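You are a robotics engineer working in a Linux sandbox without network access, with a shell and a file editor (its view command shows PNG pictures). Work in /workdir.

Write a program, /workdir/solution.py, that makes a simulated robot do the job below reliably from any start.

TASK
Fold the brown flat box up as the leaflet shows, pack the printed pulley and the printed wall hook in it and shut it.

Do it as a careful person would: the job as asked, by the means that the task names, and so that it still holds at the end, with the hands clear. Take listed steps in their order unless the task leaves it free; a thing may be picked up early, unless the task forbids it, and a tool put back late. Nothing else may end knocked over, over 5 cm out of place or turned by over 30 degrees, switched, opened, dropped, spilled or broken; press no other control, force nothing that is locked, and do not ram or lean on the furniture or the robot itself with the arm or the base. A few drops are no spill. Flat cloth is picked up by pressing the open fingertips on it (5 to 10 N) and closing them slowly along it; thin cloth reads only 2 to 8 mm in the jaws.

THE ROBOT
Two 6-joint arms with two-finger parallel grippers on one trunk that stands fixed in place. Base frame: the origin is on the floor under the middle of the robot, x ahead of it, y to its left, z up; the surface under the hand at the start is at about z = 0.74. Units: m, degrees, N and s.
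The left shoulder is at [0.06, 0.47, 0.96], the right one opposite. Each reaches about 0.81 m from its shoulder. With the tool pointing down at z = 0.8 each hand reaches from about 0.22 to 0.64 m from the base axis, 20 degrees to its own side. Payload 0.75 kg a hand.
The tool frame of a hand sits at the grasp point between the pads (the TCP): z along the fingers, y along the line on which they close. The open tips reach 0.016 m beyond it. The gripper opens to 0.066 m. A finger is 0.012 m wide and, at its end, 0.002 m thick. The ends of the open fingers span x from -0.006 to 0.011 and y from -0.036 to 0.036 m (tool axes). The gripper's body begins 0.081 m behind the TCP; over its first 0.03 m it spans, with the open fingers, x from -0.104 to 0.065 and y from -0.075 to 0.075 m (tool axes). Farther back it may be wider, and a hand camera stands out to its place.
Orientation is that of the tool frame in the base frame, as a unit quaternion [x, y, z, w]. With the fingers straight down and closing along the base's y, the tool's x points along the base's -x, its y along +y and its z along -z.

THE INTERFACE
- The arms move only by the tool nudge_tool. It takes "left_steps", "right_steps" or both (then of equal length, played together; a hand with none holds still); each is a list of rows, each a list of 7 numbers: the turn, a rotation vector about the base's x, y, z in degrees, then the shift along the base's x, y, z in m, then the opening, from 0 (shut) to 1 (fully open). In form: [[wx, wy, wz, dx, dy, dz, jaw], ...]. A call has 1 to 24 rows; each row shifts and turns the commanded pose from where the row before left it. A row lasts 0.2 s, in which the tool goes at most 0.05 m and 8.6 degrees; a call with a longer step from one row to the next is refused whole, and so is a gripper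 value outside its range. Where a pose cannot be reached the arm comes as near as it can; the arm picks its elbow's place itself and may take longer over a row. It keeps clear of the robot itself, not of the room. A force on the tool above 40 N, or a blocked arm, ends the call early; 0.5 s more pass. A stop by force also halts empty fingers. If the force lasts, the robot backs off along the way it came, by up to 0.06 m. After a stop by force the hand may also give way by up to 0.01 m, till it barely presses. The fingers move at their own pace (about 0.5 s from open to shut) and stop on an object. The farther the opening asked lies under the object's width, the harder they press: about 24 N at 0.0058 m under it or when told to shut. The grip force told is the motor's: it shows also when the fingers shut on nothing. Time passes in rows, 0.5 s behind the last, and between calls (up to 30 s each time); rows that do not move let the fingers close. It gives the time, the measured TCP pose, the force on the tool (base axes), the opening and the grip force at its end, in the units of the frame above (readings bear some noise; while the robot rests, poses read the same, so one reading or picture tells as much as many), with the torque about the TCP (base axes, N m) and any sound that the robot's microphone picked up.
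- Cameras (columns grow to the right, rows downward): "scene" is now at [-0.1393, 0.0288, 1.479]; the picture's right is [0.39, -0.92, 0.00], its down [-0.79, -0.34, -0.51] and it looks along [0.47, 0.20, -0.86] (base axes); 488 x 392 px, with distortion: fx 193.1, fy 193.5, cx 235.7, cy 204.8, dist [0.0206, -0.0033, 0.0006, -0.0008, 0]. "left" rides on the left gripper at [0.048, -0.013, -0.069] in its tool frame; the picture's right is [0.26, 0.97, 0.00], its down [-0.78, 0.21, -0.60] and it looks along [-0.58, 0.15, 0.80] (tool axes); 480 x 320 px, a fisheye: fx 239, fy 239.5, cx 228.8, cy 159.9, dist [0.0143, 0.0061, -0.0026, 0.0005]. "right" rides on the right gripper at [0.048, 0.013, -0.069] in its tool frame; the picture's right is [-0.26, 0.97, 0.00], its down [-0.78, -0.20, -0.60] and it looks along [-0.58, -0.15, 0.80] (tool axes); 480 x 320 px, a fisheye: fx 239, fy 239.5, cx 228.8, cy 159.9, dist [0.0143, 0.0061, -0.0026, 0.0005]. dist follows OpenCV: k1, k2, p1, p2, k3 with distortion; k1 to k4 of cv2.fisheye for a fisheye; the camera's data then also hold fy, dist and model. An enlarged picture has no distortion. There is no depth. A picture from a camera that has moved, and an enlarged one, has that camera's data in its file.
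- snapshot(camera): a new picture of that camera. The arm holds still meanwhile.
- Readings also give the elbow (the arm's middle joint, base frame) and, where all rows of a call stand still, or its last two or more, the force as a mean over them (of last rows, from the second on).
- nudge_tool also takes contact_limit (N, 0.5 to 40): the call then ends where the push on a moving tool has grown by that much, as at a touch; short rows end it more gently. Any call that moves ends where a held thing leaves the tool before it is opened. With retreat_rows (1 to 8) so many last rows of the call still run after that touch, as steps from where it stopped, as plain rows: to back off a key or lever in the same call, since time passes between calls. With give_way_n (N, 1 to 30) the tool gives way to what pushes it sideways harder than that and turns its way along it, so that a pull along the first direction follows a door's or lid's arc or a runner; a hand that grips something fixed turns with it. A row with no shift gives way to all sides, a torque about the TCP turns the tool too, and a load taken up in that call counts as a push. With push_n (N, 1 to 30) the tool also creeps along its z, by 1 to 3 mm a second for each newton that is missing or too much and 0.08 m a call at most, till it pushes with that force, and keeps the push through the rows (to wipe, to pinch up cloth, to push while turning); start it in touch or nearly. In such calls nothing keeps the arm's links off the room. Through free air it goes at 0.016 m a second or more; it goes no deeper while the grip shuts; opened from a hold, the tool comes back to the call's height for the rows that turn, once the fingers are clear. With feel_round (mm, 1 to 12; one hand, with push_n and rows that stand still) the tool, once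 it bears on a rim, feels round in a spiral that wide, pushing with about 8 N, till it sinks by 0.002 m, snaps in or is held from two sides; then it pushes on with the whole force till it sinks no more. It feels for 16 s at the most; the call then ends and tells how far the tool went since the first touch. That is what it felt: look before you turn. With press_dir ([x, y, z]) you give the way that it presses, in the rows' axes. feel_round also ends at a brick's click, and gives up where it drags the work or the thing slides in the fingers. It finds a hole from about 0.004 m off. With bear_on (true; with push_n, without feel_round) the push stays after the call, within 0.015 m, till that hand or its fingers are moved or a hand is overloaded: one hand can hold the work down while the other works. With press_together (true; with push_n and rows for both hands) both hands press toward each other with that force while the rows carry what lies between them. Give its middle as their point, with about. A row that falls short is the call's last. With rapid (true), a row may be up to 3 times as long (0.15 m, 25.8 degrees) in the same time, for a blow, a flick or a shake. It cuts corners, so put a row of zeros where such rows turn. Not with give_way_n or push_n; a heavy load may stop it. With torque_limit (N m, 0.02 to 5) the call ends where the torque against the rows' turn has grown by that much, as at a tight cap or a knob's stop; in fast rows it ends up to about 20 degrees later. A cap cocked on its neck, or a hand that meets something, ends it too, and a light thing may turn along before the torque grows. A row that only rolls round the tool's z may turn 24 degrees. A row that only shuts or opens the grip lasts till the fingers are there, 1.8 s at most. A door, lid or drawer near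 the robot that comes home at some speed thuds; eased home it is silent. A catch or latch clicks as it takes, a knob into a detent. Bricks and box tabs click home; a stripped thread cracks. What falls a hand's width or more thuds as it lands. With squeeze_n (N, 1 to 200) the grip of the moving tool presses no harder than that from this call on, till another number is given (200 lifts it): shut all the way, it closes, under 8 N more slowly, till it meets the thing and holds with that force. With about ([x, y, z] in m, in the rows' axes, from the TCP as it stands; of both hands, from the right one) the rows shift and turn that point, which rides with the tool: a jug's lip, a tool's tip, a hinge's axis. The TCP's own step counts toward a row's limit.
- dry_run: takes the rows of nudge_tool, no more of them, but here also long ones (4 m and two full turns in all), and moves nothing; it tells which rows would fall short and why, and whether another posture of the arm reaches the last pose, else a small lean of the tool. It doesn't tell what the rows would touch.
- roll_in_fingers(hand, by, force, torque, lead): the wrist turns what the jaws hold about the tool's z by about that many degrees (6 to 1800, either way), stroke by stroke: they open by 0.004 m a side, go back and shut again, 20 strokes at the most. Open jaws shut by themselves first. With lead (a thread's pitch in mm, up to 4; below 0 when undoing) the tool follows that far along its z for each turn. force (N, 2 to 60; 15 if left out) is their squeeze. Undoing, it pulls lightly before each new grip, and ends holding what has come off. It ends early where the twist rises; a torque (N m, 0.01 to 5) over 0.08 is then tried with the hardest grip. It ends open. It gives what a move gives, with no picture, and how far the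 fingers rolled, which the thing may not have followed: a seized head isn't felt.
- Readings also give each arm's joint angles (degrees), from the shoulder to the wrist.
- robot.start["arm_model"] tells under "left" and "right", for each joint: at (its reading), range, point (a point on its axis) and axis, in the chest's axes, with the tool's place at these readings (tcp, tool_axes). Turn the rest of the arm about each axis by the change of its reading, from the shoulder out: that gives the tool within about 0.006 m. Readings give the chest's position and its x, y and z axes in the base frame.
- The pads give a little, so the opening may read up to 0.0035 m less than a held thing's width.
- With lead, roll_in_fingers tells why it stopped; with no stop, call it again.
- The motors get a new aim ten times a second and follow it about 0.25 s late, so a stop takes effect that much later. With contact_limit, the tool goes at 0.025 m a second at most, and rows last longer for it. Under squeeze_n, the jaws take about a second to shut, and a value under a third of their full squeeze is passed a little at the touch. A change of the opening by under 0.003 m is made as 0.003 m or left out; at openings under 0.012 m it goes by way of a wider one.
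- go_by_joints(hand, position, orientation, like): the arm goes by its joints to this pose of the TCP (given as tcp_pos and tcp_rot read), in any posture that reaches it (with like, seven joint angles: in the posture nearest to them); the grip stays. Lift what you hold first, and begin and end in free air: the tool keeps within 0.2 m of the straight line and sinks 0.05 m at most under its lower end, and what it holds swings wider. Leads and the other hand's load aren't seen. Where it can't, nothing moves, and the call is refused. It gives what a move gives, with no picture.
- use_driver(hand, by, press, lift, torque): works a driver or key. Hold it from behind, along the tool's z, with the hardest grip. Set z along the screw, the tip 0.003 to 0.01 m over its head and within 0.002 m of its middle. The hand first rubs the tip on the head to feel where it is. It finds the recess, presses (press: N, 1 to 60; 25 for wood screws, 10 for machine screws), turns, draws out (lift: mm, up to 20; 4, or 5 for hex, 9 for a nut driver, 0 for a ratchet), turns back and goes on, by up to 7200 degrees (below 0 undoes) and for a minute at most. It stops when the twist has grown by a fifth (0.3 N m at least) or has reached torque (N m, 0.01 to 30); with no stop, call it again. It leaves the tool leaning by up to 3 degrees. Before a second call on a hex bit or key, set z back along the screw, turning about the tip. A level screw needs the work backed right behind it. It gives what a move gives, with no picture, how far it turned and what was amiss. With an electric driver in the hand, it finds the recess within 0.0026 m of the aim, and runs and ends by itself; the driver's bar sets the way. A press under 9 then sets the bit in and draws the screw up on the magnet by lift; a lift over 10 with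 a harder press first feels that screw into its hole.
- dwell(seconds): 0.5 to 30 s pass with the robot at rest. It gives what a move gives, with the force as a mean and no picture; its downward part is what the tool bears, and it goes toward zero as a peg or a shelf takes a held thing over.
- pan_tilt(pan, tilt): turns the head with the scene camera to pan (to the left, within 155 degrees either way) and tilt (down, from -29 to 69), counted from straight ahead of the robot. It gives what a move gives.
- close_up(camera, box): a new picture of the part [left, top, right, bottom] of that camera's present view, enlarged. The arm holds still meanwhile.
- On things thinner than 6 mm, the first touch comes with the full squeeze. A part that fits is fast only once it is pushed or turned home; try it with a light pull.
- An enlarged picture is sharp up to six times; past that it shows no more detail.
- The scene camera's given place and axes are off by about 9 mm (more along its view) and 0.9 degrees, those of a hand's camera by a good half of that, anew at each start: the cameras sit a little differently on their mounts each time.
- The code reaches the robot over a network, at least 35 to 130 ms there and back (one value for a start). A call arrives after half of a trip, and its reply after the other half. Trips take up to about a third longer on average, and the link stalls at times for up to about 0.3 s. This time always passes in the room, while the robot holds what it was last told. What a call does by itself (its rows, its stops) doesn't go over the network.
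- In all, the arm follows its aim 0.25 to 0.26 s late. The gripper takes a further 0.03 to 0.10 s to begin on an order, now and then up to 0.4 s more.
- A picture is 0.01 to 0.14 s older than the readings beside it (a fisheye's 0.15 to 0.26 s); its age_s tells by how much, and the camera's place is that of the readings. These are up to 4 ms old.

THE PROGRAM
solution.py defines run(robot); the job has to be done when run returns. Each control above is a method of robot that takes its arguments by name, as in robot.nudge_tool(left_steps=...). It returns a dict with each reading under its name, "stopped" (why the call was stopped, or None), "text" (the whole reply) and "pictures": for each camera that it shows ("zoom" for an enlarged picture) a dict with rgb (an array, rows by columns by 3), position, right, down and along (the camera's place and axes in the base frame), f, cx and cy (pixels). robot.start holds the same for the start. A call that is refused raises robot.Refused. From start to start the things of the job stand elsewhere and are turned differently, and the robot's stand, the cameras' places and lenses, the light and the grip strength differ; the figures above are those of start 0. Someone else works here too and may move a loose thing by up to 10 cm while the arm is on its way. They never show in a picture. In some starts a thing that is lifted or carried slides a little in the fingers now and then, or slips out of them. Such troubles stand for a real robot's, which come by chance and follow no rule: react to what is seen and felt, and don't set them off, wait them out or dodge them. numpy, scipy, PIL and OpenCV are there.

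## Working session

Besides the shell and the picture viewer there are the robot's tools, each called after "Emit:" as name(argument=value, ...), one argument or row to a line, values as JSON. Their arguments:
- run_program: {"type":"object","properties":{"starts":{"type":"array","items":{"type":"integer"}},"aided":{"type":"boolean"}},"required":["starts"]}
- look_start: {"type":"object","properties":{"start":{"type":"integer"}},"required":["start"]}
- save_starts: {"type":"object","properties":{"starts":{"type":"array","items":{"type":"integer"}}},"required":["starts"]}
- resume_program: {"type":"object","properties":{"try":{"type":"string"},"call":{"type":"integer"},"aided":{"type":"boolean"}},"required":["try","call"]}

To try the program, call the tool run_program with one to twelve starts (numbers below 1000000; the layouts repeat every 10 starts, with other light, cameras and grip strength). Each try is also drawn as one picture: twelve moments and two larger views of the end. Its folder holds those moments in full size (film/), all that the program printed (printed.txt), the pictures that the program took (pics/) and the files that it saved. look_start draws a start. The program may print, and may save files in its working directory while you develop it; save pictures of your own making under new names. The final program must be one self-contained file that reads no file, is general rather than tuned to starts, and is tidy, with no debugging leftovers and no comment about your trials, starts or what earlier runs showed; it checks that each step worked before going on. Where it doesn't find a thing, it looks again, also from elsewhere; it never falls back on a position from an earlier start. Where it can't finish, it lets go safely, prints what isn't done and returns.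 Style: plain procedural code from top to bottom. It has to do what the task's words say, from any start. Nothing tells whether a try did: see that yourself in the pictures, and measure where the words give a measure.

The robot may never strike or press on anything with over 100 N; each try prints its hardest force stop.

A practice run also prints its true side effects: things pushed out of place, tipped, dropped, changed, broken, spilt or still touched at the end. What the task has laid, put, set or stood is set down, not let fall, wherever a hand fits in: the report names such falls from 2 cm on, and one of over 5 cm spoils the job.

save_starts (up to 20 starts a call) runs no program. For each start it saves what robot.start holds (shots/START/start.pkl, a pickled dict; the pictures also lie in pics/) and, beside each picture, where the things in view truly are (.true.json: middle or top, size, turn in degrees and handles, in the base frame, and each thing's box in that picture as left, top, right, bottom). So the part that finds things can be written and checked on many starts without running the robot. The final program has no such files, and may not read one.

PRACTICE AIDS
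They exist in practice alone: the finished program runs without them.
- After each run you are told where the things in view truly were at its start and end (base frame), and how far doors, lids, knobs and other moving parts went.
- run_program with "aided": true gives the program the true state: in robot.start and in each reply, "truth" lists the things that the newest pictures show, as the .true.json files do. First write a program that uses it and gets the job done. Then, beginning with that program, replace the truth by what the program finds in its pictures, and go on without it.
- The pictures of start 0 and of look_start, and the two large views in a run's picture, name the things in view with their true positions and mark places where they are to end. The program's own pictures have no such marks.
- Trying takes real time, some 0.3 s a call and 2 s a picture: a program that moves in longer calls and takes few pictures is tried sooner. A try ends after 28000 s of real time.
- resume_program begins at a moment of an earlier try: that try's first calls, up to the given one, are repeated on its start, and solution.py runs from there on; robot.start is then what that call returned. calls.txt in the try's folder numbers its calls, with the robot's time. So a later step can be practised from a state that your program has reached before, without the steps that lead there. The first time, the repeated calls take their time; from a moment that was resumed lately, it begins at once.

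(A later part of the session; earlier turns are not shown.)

```bash
cd /workdir; wc -l src/*.py; ls runs | tail -12; cat dev/mk.sh dev/s.sh dev/g.sh dev/l.sh
```

```text
   98 src/a_kin.py
  153 src/b_move.py
   84 src/c_model.py
  302 src/d_see.py
  181 src/d_see2.py
  311 src/e_fold.py
  169 src/f_lid.py
  148 src/g_pack.py
   67 src/h_run.py
 1513 total
055_start6
056_start6
057_start6
058_start6
059_start6
060_start1
060_start3
060_start4
060_start5
060_start7
060_start8
060_start9
#!/bin/bash
cd /workdir; cat src/*.py dev/dbg.py - > solution.py
#!/bin/bash
# summary of the last N runs
cd /workdir; for d in $(ls -d runs/* | tail -${1:-1}); do echo "#### $d"; python3 - $d <<'PY'
import sys,re
out=[]
for l in open(sys.argv[1]+'/log.txt'):
    l=l.rstrip()
    if l.startswith('=='):
        m=re.match(r'== (\d+) (.*) t=(\d+)',l)
        out.append('['+m.group(1)+' '+' '.join(m.group(2).replace('fold the ','').replace(' the','').split()[:2])+']' if m else '\n'+l)
    elif re.search('Try|Stop|Not done|While|stopped|GAVE|FAILED|packed',l) and 'left the tool' not in l: out.append('\n   '+l[:150]+'\n')
    elif 'heard' in l: out.append(re.search('heard: ([^\']*)',l).group(1)[:30])
    elif re.search(r'match [23]',l): out.append(re.search(r'\{.*\}',l).group(0).split(': ')[-1][:-1])
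    elif ' plan ' in l: out.append('plan:'+'/'.join(l.split()[2:5]))
    elif ' found ' in l: out.append('f'+l.split('] ')[1].split()[2])
print(' '.join(out))
PY
done
#!/bin/bash
cd /workdir; d=$(ls -d runs/* | tail -1); echo $d; grep -v "match" $d/log.txt | sed 's/ run:0//' | cut -c1-${1:-170}
#!/bin/bash
cd /workdir; d=$(ls -d runs/* | tail -1); echo $d; cat $d/log.txt | cut -c1-260; python3 dev/sheet.py l "${1:-:}" ${2:-4} ${3:-1} >/dev/null 2>&1
```

```bash
cd /workdir; cat src/a_kin.py src/b_move.py
```

```text
import itertools
import re

import cv2
import numpy as np
from scipy.optimize import least_squares
from scipy.spatial.transform import Rotation

HANDS = ('left', 'right')
TABLE = 0.74
UP = np.array([0.0, 0.0, 1.0])

# What the program knows at the moment: readings, commands, calibration, the box's pose and folds.
S = {}


class Failed(Exception):
    """A step that could not be done."""


# ---------------------------------------------------------------- geometry and arm kinematics

SHOULDER = {'left': np.array([0.06, 0.47, 0.96]), 'right': np.array([0.06, -0.47, 0.96])}
TOOL_LENGTH = 0.1997
TOOL_IN_WRIST = np.array([[0.0, 0, 1], [0, 1, 0], [-1, 0, 0]])
JOINT_LOW = np.array([-170, -100, 17, -170, 8, -171])
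JOINT_HIGH = np.array([170, 68.5, 170, 170, 122, 171])


def unit(v):
    v = np.asarray(v, float)
    return v / np.linalg.norm(v)


def turn(degrees):
    return Rotation.from_rotvec(np.asarray(degrees, float), degrees=True).as_matrix()


def turn_of(R):
    return Rotation.from_matrix(R).as_rotvec(degrees=True)


def rx(a):
    c, s = np.cos(np.radians(a)), np.sin(np.radians(a))
    return np.array([[1, 0, 0], [0, c, -s], [0, s, c]])


def ry(a):
    c, s = np.cos(np.radians(a)), np.sin(np.radians(a))
    return np.array([[c, 0, s], [0, 1, 0], [-s, 0, c]])


def rz(a):
    c, s = np.cos(np.radians(a)), np.sin(np.radians(a))
    return np.array([[c, -s, 0], [s, c, 0], [0, 0, 1]])


def heading(v):
    return np.degrees(np.arctan2(v[1], v[0]))


def tool(azimuth, tilt, roll=0.0):
    """Tool axes: fingers tilted from straight down toward the azimuth, rolled about themselves."""
    return rz(azimuth) @ ry(-tilt) @ np.diag([-1.0, 1, -1]) @ rz(roll)


def forward(hand, q):
    base = rz(q[0])
    forearm = base @ ry(q[1] + q[2] - 90)
    wrist = SHOULDER[hand] + base @ ry(q[1]) @ [0.06, 0, 0.3] + 0.3 * forearm[:, 0]
    R = forearm @ rx(q[3]) @ ry(q[4]) @ rx(q[5]) @ TOOL_IN_WRIST
    return wrist + TOOL_LENGTH * R[:, 2], R


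def inverse(hand, p, R):
    w = p - TOOL_LENGTH * R[:, 2] - SHOULDER[hand]
    upper, offset = np.hypot(0.3, 0.06), np.degrees(np.arctan2(0.06, 0.3))
    bend = np.arccos(np.clip((w @ w - upper ** 2 - 0.09) / (0.6 * upper), -1, 1))
    lean = np.arctan2(np.hypot(w[0], w[1]), w[2]) - np.arctan2(0.3 * np.sin(bend), upper + 0.3 * np.cos(bend))
    q = [heading(w), np.degrees(lean) - offset, np.degrees(bend) + offset]
    M = (rz(q[0]) @ ry(q[1] + q[2] - 90)).T @ R @ TOOL_IN_WRIST.T
    wrist = [np.arctan2(M[1, 0], -M[2, 0]), np.arccos(np.clip(M[0, 0], -1, 1)), np.arctan2(M[0, 1], M[0, 2])]
    return np.array([*q, *np.degrees(wrist)])


def leverage(hand, q, point=np.zeros(3)):
    """How a point of the tool moves with each joint (m per radian), one row for each joint."""
    def place(q):
        p, R = forward(hand, q)
        return p + R @ point

    return np.array([place(q + step) - place(q) for step in 0.001 * np.eye(6)]) / np.radians(0.001)


def joint_margin(q):
    return min((q - JOINT_LOW).min(), (JOINT_HIGH - q).min())


# ---------------------------------------------------------------- moving the arms

# Each joint sticks within a band around its command (degrees), sags under the arm's weight and yields to
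# a load (degrees per N m). The commands lead by that much.
BAND = np.array([0.13, 1.08, 0.39, 0.14, 0.18, 0.16])
SAG = np.array([0, 2.2, 1.2, 2.0, 0.4, 0])
YIELD = np.array([0.35, 0.41, 0.23, 1.4, 0.6, 1.4])
OPENING = 0.066
TIP = np.array([0.0025, 0.0, 0.015])
TIP_CORNER = np.array([0.0085, 0.033, 0.015])


def note(reply):
    if 'clock' in reply:
        S['reading'] = reply
    S['clicks'] += sum(heard.count('click') for heard in re.findall('heard: .*', reply['text']))
    return reply


def read_pose(hand):
    r = S['reading']
    return np.array(r[hand + '_tcp_pos']), Rotation.from_quat(r[hand + '_tcp_rot']).as_matrix()


def read_joints(hand):
    return inverse(hand, *read_pose(hand))


def true_pose(hand):
    return forward(hand, read_joints(hand) + S['zero'][hand])


def gap(hand):
    return S['reading'][hand + '_finger_gap']


def command_for(hand, q, way):
    return forward(hand, q + SAG * leverage(hand, q)[:, 2] + [0, -0.24, 0, 0, 0, 0] + BAND * way)


def hold_joints(hand, q):
    """Make these joint angles the place from which the next move is reckoned."""
    S['aim'][hand], S['goal'][hand] = q, (*forward(hand, q + S['zero'][hand]), np.zeros(3))


def learn_command(hand, gain):
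    """After a move through free air, the readings tell where the command really stands."""
    p, R = S['command'][hand]
    p1, R1 = command_for(hand, read_joints(hand), S['way'][hand])
    S['command'][hand] = (p + gain * (p1 - p), turn(gain * turn_of(R1 @ R.T)) @ R)


def joints_for(hand, p, R, point=np.zeros(3)):
    return inverse(hand, p - R @ point, R) - S['zero'][hand]


def rows_to(targets):
    """The rows that take each hand's command to {hand: (joints, opening)}."""
    steps = {}
    for hand, (q, opening) in targets.items():
        S['way'][hand] = np.clip(S['way'][hand] + (q - S['aim'][hand]) / 0.1, -1, 1)
        p, R = command_for(hand, q, S['way'][hand])
        p0, R0 = S['command'][hand]
        steps[hand] = np.r_[turn_of(R @ R0.T), p - p0]
        S['aim'][hand], S['command'][hand], S['opening'][hand] = q, (p, R), opening
    n = 1 + int(max(max(np.linalg.norm(s[:3]) / 8.55, np.linalg.norm(s[3:]) / 0.0499) for s in steps.values()))
    return [{hand: [float(v) for v in (*(step / n), np.clip(S['opening'][hand] / OPENING, 0, 1))] for hand, step in steps.items()}] * n


def play(tracks, rest=0, **options):
    """Run {hand: [(joints, opening), ...]} and return the replies' text. A stop by force raises Failed."""
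    length = max(len(track) for track in tracks.values()) + rest
    text, i, rows, before = '', 0, [], {}
    while i < length or rows:
        while i < length and len(rows) < 24:
            before[i] = dict(S['aim']), dict(S['way'])
            rows += [(i, row) for row in rows_to({hand: track[min(i, len(track) - 1)] for hand, track in tracks.items()})]
            i += 1
        reply = note(S['robot'].nudge_tool(**{hand + '_steps': [row[hand] for _, row in rows[:24]] for hand in tracks}, **options))
        text += reply['text']
        if not reply['stopped']:
            rows = rows[24:]
            continue
        # A stop sets the commands of both hands to where they stand.
        for hand in HANDS:
            S['command'][hand], S['doubt'][hand] = read_pose(hand), 0.9
            if hand in tracks:
                S['way'][hand] = np.zeros(6)
                learn_command(hand, 0.4)
        slipped = re.search(r'row (\d+).*left the tool', reply['stopped'])
        if not slipped:
            for hand in HANDS:
                S['way'][hand] = np.zeros(6)
                hold_joints(hand, read_joints(hand))
            raise Failed('a move was stopped: ' + reply['stopped'])
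        i, rows = rows[min(int(slipped.group(1)), len(rows)) - 1][0], []
        S['aim'], S['way'] = before[i]
        tracks = {hand: tracks.get(hand, [(S['aim'][hand], S['opening'][hand])]) for hand in HANDS}
    return text


def swing(targets, opening=None, rest=2):
    """Move through free air by the joints: {hand: joints}."""
    tracks = {}
    for hand, q in targets.items():
        q0 = S['aim'][hand]
        (p0, R0), (p1, R1) = forward(hand, q0), forward(hand, q)
        n = 1 + int(max(np.linalg.norm(p1 - p0) / 0.035, np.linalg.norm(turn_of(R1 @ R0.T)) / 7.5, np.abs(q - q0).max() / 9))
        tracks[hand] = [(q0 + (q - q0) * (i + 1) / n, S['opening'][hand] if opening is None else opening) for i in range(n)]
    play(tracks, rest=rest)
    for hand, q in targets.items():
        learn_command(hand, S['doubt'].pop(hand, 0.2))
        hold_joints(hand, q)


def way(p=None, R=None, opening=None, push=(0, 0, 0), speed=0.01):
    """A waypoint: the place of a point of the tool, the tool's axes, the opening and the force to push with."""
    return dict(p=p, R=R, opening=opening, push=np.asarray(push, float), speed=speed)


def line_track(hand, ways, point=TIP):
    """Straight lines of a point of the tool through the waypoints; what they leave out stays as it was."""
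    p0, R0, push0 = S['goal'][hand]
    p0, opening0, track = p0 + R0 @ point, S['opening'][hand], []
    for w in ways:
        p, R, opening = (old if w[key] is None else w[key] for key, old in (('p', p0), ('R', R0), ('opening', opening0)))
        spun = turn_of(R @ R0.T)
        travel = np.linalg.norm(p - p0) + 0.002 * np.linalg.norm(w['push'] - push0)
        n = 1 + int(max(travel, 0.0015 * np.linalg.norm(spun), 0.5 * abs(opening - opening0)) / w['speed'])
        for t in np.arange(1, n + 1) / n:
            q = joints_for(hand, p0 + t * (p - p0), turn(t * spun) @ R0, point)
            if joint_margin(q) < -1.5:
                raise Failed('a place is out of the %s arm\'s reach' % hand)
            track.append((q + YIELD * (leverage(hand, q, point) @ (push0 + t * (w['push'] - push0))), opening0 + t * (opening - opening0)))
        p0, R0, opening0, push0 = p, R, opening, w['push']
    S['goal'][hand] = (p0 - R0 @ point, R0, push0)
    return track


def line(hand, ways, point=TIP, rest=0, **options):
    return play({hand: line_track(hand, ways, point)}, rest=rest, **options)


def tip_at(hand, point=TIP):
    p, R = true_pose(hand)
    return p + R @ point


def park_joints(hand):
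    side = 1 if hand == 'left' else -1
    return inverse(hand, np.array([0.40, 0.40 * side, 1.02]), tool(0, 10))
```

```bash
cd /workdir; cat src/c_model.py src/d_see.py
```

```text
# ---------------------------------------------------------------- the box as hinged panels
# Box frame: origin under the middle of the bottom, X toward the far side wall, Y toward the front wall, Z up.

def blank_panels():
    """name: (parent, a point of the crease, its axis, outline), all in the flat blank."""
    def mirrored(half):
        return half + [(-x, y) for x, y in half[::-1]]

    panels = {
        'bottom': (None, None, None, mirrored([(.0815, -.0767), (.0815, .0767)])),
        'front': ('bottom', (0, .0767), (1, 0), mirrored([(.082, .0767), (.082, .125)])),
        'top': ('front', (0, .125), (1, 0), mirrored([(.0785, .125), (.0785, .1316)])),
        'inner': ('top', (0, .1316), (1, 0),
                  mirrored([(.0785, .1316), (.0757, .178), (.062, .178), (.060, .181), (.029, .181), (.027, .178)])),
        'back': ('bottom', (0, -.0767), (-1, 0), mirrored([(.0805, -.1247), (.0805, -.0767)])),
        'lid': ('back', (0, -.1247), (-1, 0), mirrored([(.077, -.2676), (.077, -.1247)])),
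        'flap': ('lid', (0, -.2676), (-1, 0), mirrored([(.060, -.308), (.0715, -.2676)]))}
    side = [(.0815, -.0735), (.129, -.0735), (.129, .0735), (.0815, .0735)]
    front_ear = [(.084, .0735), (.127, .0735), (.127, .1135), (.117, .1333), (.084, .1333)]
    back_ear = [(.084, -.129), (.117, -.129), (.127, -.109), (.127, -.0735), (.084, -.0735)]
    wing = [(.077, -.2615), (.116, -.246), (.116, -.1755), (.109, -.161), (.101, -.149), (.092, -.139),
            (.084, -.1335), (.077, -.1315)]
    for where, s in (('far', 1), ('near', -1)):
        for name, parent, point, axis, outline in (
                ('side', 'bottom', (s * .0815, 0), (0, -s), side),
                ('front ear', where + ' side', (0, .0735), (1, 0), front_ear),
                ('back ear', where + ' side', (0, -.0735), (-1, 0), back_ear),
                ('wing', 'lid', (s * .077, 0), (0, -s), wing)):
            panels[where + ' ' + name] = (parent, point, axis, [(s * x, y) for x, y in outline][::s])
    return panels


PANELS = blank_panels()
THICK = 0.003


def cut_edges(step=0.005):
    """Points (x, y, outward nx, ny) along each panel's share of the blank's outline."""
    outlines = {name: np.array(panel[3], 'float32') for name, panel in PANELS.items()}
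    edges = {}
    for name, outline in outlines.items():
        points = []
        for a, b in zip(outline, np.roll(outline, -1, 0)):
            along = unit(b - a)
            out = np.array([along[1], -along[0]])
            n = int(np.linalg.norm(b - a) / step)
            for i in range(n):
                p = a + (b - a) * (i + 0.5) / n
                beyond = tuple(float(v) for v in 1000 * (p + 0.005 * out))
                if all(cv2.pointPolygonTest(1000 * o, beyond, False) < 0 for o in outlines.values()):
                    points.append([*p, *out])
        edges[name] = np.array(points).reshape(-1, 4)
    return edges


CUT_EDGES = cut_edges()


def panel_frames(folds):
    """For each panel the turn and shift that take it from the flat blank to where these folds put it."""
    frames = {'bottom': (np.eye(3), np.zeros(3))}
    for name, (parent, point, axis, _) in PANELS.items():
        if parent:
            R = turn(np.array([*axis, 0.0]) * folds.get(name, 0))
            c = np.array([*point, THICK / 2])
            A, a = frames[parent]
            frames[name] = (A @ R, A @ (c - R @ c) + a)
    return frames


def from_box(points, pose=None):
    x, y, yaw = S['box'] if pose is None else pose
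    return np.asarray(points, float) @ rz(yaw).T + [x, y, TABLE]


def to_box(points):
    x, y, yaw = S['box']
    return (np.asarray(points, float) - [x, y, TABLE]) @ rz(yaw)


def box_tool(azimuth, tilt, roll=0.0):
    return tool(S['box'][2] + azimuth, tilt, roll)


# ---------------------------------------------------------------- cameras

def camera_axes(pic):
    return np.column_stack([pic['right'], pic['down'], pic['along']])


def placed(pic, position, axes):
    return dict(pic, position=position, right=axes[:, 0], down=axes[:, 1], along=axes[:, 2])


def nudged(pic, x):
    """The picture with its camera shifted by x[:3] (mm) and turned by x[3:] (degrees)."""
    return placed(pic, pic['position'] + np.asarray(x[:3]) / 1000, turn(x[3:]) @ camera_axes(pic))


def on_hand(pic, zero, mount):
    """A hand camera's picture, placed by the joints' zeros and the mount's error."""
    hand, (p0, R0) = pic['hand'], pic['read']
    p, R = forward(hand, inverse(hand, p0, R0) + zero)
    return placed(pic, p + R @ (R0.T @ (pic['told'][0] - p0) + mount[:3] / 1000), R @ turn(mount[3:]) @ R0.T @ pic['told'][1])


def corrected(pic):
    if 'hand' in pic:
        return on_hand(pic, S['zero'][pic['hand']], S['mount'][pic['hand']])
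    return nudged(placed(pic, *pic['told']), S['mount']['scene'])


def take(camera, box=None):
    """A picture, or an enlarged part of one, with its camera where the calibration puts it."""
    if box is None:
        pic = note(S['robot'].snapshot(camera=camera))['pictures'][camera]
    else:
        pic = note(S['robot'].close_up(camera=camera, box=[int(round(v)) for v in box]))['pictures']['zoom']
    pic = dict(pic, told=(np.array(pic['position']), camera_axes(pic)))
    if camera in HANDS:
        pic.update(hand=camera, read=read_pose(camera))
    return corrected(pic)


def close_look(centre, half):
    """The scene camera's enlarged view of what lies within about `half` of a point."""
    scene = corrected(S['scene'])
    u, v = project(scene, centre)[0]
    k = half * scene['f'] / ((centre - scene['position']) @ scene['along'])
    height, width = scene['rgb'].shape[:2]
    wide = k * width / height
    u, v = np.clip(u, wide, width - wide), np.clip(v, k, height - k)
    return take('scene', [u - wide, v - k, u + wide, v + k])


def project(pic, points):
    x, y, z = ((np.atleast_2d(points) - pic['position']) @ camera_axes(pic)).T
    k = pic.get('dist')
    if pic.get('model') == 'fisheye':
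        r = np.hypot(x, y) + 1e-12
        t = np.arctan2(r, z)
        s = t * (1 + k[0] * t ** 2 + k[1] * t ** 4 + k[2] * t ** 6 + k[3] * t ** 8) / r
        a, b = x * s, y * s
    else:
        z = np.maximum(z, 1e-4)
        a, b = x / z, y / z
        if k is not None:
            r2 = a * a + b * b
            s = 1 + k[0] * r2 + k[1] * r2 ** 2 + k[4] * r2 ** 3
            a, b = (a * s + 2 * k[2] * a * b + k[3] * (r2 + 2 * a * a),
                    b * s + k[2] * (r2 + 2 * b * b) + 2 * k[3] * a * b)
    return np.column_stack([pic['cx'] + pic['f'] * a, pic['cy'] + pic.get('fy', pic['f']) * b])


def sample(image, uv):
    uv = np.clip(uv, -1e4, 1e4).astype('float32')
    return cv2.remap(image, uv[..., 0], uv[..., 1], cv2.INTER_LINEAR, borderValue=(np.nan,) * 4)


def top_view(pic, xs, ys, z):
    """The picture's colours on a level grid (rows along x, columns along y)."""
    X, Y = np.meshgrid(xs, ys, indexing='ij')
    uv = project(pic, np.column_stack([X.ravel(), Y.ravel(), np.full(X.size, z)]))
    return sample(pic['rgb'].astype('float32'), uv.reshape(*X.shape, 2))


def brownness(pic):
    if 'brown' not in pic:
        rgb = cv2.GaussianBlur(pic['rgb'].astype('float32'), (0, 0), 0.8)
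        brown = rgb[..., 0] - rgb[..., 2]
        if 'hand' in pic:
            dark = (rgb.sum(2) < 0.3 * np.percentile(rgb.sum(2), 80)).astype('uint8')
            dark = cv2.dilate(cv2.morphologyEx(dark, cv2.MORPH_OPEN, np.ones((7, 7))), np.ones((5, 5)))
            brown[dark > 0] = np.nan
        pic['brown'] = brown
    return pic['brown']


def flat_outline(names):
    """Points on the upper cut edges of these flat panels, and points just outside them (box frame)."""
    e = np.vstack([CUT_EDGES[n] for n in names])
    points = np.column_stack([e[:, :2], np.full(len(e), THICK)])
    return points, np.column_stack([e[:, 2:], np.zeros(len(e))])


def find_outline(pic, points, outward, reach):
    """Where the card's colour ends, within `reach` pixels across each outline point: pixels, normals, found."""
    brown = brownness(pic)
    uv = project(pic, points)
    along = project(pic, points + 0.001 * np.cross(UP, outward)) - uv
    normal = np.column_stack([along[:, 1], -along[:, 0]])
    normal /= np.linalg.norm(normal, axis=1)[:, None] + 1e-9
    normal *= np.sign(((project(pic, points + 0.001 * outward) - uv) * normal).sum(1))[:, None]
    s = np.arange(-reach - 2, reach + 2.01, 0.5)
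    profile = sample(brown, uv[:, None] + s[None, :, None] * normal[:, None])
    fall, s = np.nan_to_num(profile[:, :-6] - profile[:, 6:]), s[3:-3]
    i = np.clip((fall * (1 - 0.3 * np.abs(s) / reach)).argmax(1), 1, len(s) - 2)
    a, b, c = (fall[np.arange(len(uv)), i + d] for d in (-1, 0, 1))
    offset = s[i] + 0.5 * np.clip(0.5 * (a - c) / np.minimum(a - 2 * b + c, -1e-6), -1, 1)
    found = (b > 0.25 * (np.nanpercentile(brown, 90) - np.nanpercentile(brown, 10))) & (b >= a) & (b >= c)
    return uv + offset[:, None] * normal, normal, found


def outline_errors(pic, points, match):
    pixels, normal, found = match
    return ((project(pic, points[found]) - pixels[found]) * normal[found]).sum(1)


def fit_flat(pics, names, pose, reaches):
    """The box's pose that lays these flat panels' outline on the pictures, and how many points agree."""
    points, outward = flat_outline(names)
    scale = np.array([0.001, 0.001, 0.3])
    pose = np.array(pose, float)
    for reach in reaches:
        matches = [find_outline(pic, from_box(points, pose), outward @ rz(pose[2]).T, reach) for pic in pics]

        def errors(x):
            world = from_box(points, pose + x * scale)
            return np.concatenate([outline_errors(pic, world, m) for pic, m in zip(pics, matches)] + [0.05 * x])

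        fit = least_squares(errors, np.zeros(3), loss='cauchy', f_scale=max(reach / 5, 0.7))
        pose += fit.x * scale
    return pose, int((np.abs(fit.fun[:-3]) < 3).sum())


def search_blank(scene):
    """The flat blank's rough pose: where its shape best covers brown and is ringed by something else."""
    cell = 0.005
    xs, ys = np.arange(-0.1, 1.05, cell), np.arange(-0.85, 0.85, cell)
    r, g, b = np.nan_to_num(top_view(scene, xs, ys, TABLE)).transpose(2, 0, 1)
    warmth = (r - b) / (r + g + b + 30)
    low, high = np.percentile(warmth[70:150, 100:240], [20, 92])
    card = (np.clip((warmth - low) / (high - low), 0, 1) * (g < r) * (g > b)).astype('float32')
    best = (-1, None)
    for yaw in range(-180, 180, 4):
        shape = np.zeros((141, 141), 'uint8')
        for panel in PANELS.values():
            corners = np.array(panel[3]) @ rz(yaw)[:2, :2].T / cell + 70
            cv2.fillPoly(shape, [np.round(corners[:, ::-1]).astype('int32')], 1)
        ring = cv2.dilate(shape, np.ones((7, 7))) - shape
        score = cv2.matchTemplate(card, (shape / shape.sum() - ring / ring.sum()).astype('float32'), cv2.TM_CCORR)
        i, j = np.unravel_index(score.argmax(), score.shape)
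        if score[i, j] > best[0]:
            best = (score[i, j], (xs[i + 70], ys[j + 70], yaw))
    return best


def locate_blank():
    for pan, tilt in ((None, None), (-15, 55), (15, 45)):
        if pan is not None:
            note(S['robot'].pan_tilt(pan=pan, tilt=tilt))
        S['scene'] = take('scene')
        score, pose = search_blank(S['scene'])
        if score > 0.3:
            pic = close_look(from_box([0, -0.06, 0], pose), 0.24)
            S['box'], agree = fit_flat([pic], PANELS, pose, (14, 8, 4))
            if agree > 100:
                return pic
    raise Failed('the flat box was not found')


def fit_camera(pic, points, outward, reaches):
    """The outline's pixels in a picture whose camera may stand well off its told place."""
    x = np.zeros(6)
    for reach in reaches:
        match = find_outline(nudged(pic, x), points, outward, reach)
        x = least_squares(lambda x: np.r_[outline_errors(nudged(pic, x), points, match), x / [15, 15, 15, 4, 4, 4] * reach / 6],
                          x, loss='cauchy', f_scale=max(reach / 5, 0.5)).x
    pixels, normal, found = match
    found[found] = np.abs(outline_errors(nudged(pic, x), points, match)) < 0.8
    return pixels, normal, found


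def calibration_views(hand):
    """Joint angles from which a hand's camera sees the blank, with the wrist turned in different ways."""
    side = 1 if hand == 'left' else -1
    centre = from_box([0, -0.05, 0])
    views = []
    for roll, tilt, lean, height in ((0, 35, 0, 0.23), (-60, 25, 30, 0.17), (-110, 30, -10, 0.21), (-40, 10, -40, 0.15),
                                     (30, 40, -35, 0.14), (100, 30, 15, 0.20), (70, 15, 45, 0.15), (0, 45, 35, 0.17)):
        bearing = heading(centre - SHOULDER[hand])
        R = tool(bearing + side * lean, tilt, side * roll)
        sight = R @ unit([-0.4, 0, 0.9])
        p = centre + sight * (height + 0.07) / min(sight[2], -0.75) - R @ [0.048, 0, -0.069]
        p[2] = TABLE + height
        p[0] = np.clip(p[0], 0.30 + 0.1 * R[0, 2], 0.52)
        for _ in range(40):
            q = joints_for(hand, p, R)
            if q[1] < 60 and q[2] > 35:
                break
            p[:2] -= 0.01 * unit((p - SHOULDER[hand])[:2])
        if joint_margin(q) > 5:
            views.append(q)
    return views


def fingertip_pixels(pics):
    """The corners of the two open fingertips in a hand's pictures: the tops of what stays dark in all of them."""
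    grey = np.median([pic['rgb'].mean(2) for pic in pics], axis=0).astype('float32')
    grey = cv2.resize(grey, None, fx=4, fy=4, interpolation=cv2.INTER_CUBIC)
    dark = cv2.morphologyEx((grey < 0.6 * np.median(grey[:400])).astype('uint8'), cv2.MORPH_OPEN, np.ones((3, 3)))
    _, labels = cv2.connectedComponents(dark)
    pixels = []
    for s, middle in zip((-1, 1), project(pics[0], finger_points(pics[0], [0.005, 0.042, -0.01]))):
        v, u = np.nonzero(labels == labels[int(4 * middle[1]), int(4 * middle[0])])
        top = np.argmin(v + 0.5 * s * u)
        pixels.append([(u[top] + 0.5) / 4 - 0.5, (v[top] + 0.5) / 4 - 0.5])
    return np.array(pixels)


def finger_points(pic, point):
    """A point of one open finger and its twin on the other, where they were when the picture was taken."""
    p, R = forward(pic['hand'], inverse(pic['hand'], *pic['read']) + S['zero'][pic['hand']])
    return p + (np.array([[1, -1, 1], [1, 1, 1]]) * point) @ R.T


def adjust_cameras(shots, tips):
    """Fit joint zeros, camera mounts and the blank's pose to the outlines and fingertips that the pictures show."""
    points, _ = flat_outline(PANELS)
    pose = S['box'].copy()
    spread = np.r_[np.tile([0.8, 0.8, 0.8, 2.5, 2.5, 4, 4, 4, 4, 0.4, 0.4, 0.4], 2), 7, 7, 9, 0.7, 0.7, 0.7]

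    def unpack(x):
        for i, hand in enumerate(HANDS):
            S['zero'][hand], S['mount'][hand] = x[12 * i:12 * i + 6], x[12 * i + 6:12 * i + 12]
        S['mount']['scene'] = x[24:30]
        S['box'] = pose + x[30:] * [0.001, 0.001, 0.3]

    def errors(x):
        unpack(x)
        return np.concatenate([outline_errors(corrected(pic), from_box(points), match)[::2] / 1.5 for pic, match in shots]
                              + [(project(corrected(pic), finger_points(pic, TIP_CORNER)) - pixels).ravel() / 0.8 for pic, pixels in tips]
                              + [x[:30] / spread, x[30:] / 30])

    start = np.r_[S['zero']['left'], S['mount']['left'], S['zero']['right'], S['mount']['right'], S['mount']['scene'], 0, 0, 0]
    unpack(least_squares(errors, start, loss='soft_l1', x_scale='jac', max_nfev=25).x)
    return [np.sqrt(np.mean(outline_errors(corrected(pic), from_box(points), match) ** 2)) for pic, match in shots]


def calibrate():
    """Use the flat blank as a target to find the joints' zeros and where the three cameras really sit."""
    points, outward = flat_outline(PANELS)
    for _ in range(4):
        before = locate_blank()
        pose = S['box'].copy()
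        pics = [before]
        for hand in HANDS:
            for q in calibration_views(hand):
                swing({hand: q}, OPENING, rest=3)
                pics.append(take(hand))
            swing({hand: park_joints(hand)})
        pics.append(locate_blank())
        if np.all(np.abs(S['box'] - pose) < [0.002, 0.002, 0.5]):
            break
    else:
        raise Failed('the flat box did not lie still')
    seen = [[pic for pic in pics if pic.get('hand') == hand] for hand in HANDS]
    tips = [(own[0], fingertip_pixels(own)) for own in seen]
    for reaches in ((40, 25, 14, 7, 3), (8, 4, 2)):
        shots = [(pic, fit_camera(corrected(pic), from_box(points), outward @ rz(S['box'][2]).T,
                                  reaches if 'hand' in pic else (6, 3))) for pic in pics]
        shots = [shot for shot in shots if shot[1][2].sum() > 50]
        errors = adjust_cameras(shots, tips)
    for hand in HANDS:
        hold_joints(hand, S['aim'][hand])
    for hand in HANDS:
        if sum(e < 2 and shot[0].get('hand') == hand for e, shot in zip(errors, shots)) < 4:
            raise Failed('the %s hand camera could not be calibrated' % hand)
    for pic in (pics[-1], seen[0][0], seen[1][0]):
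        learn_colours(corrected(pic))
    learn_clutter()


def begin(robot):
    S.clear()
    S.update(robot=robot, reading=robot.start, aim={}, goal={}, way={}, command={}, doubt={}, opening=dict.fromkeys(HANDS, OPENING),
             folds={}, colours={}, clutter=False, clicks=0,
             zero={hand: np.zeros(6) for hand in HANDS}, mount={camera: np.zeros(6) for camera in (*HANDS, 'scene')})
    for hand in HANDS:
        S['way'][hand] = np.array([0, 0.3, 0, 0, 0, 0])
        S['command'][hand] = command_for(hand, read_joints(hand), S['way'][hand])
        hold_joints(hand, read_joints(hand))
    swing({hand: park_joints(hand) for hand in HANDS})
    note(robot.pan_tilt(pan=0, tilt=52))
```

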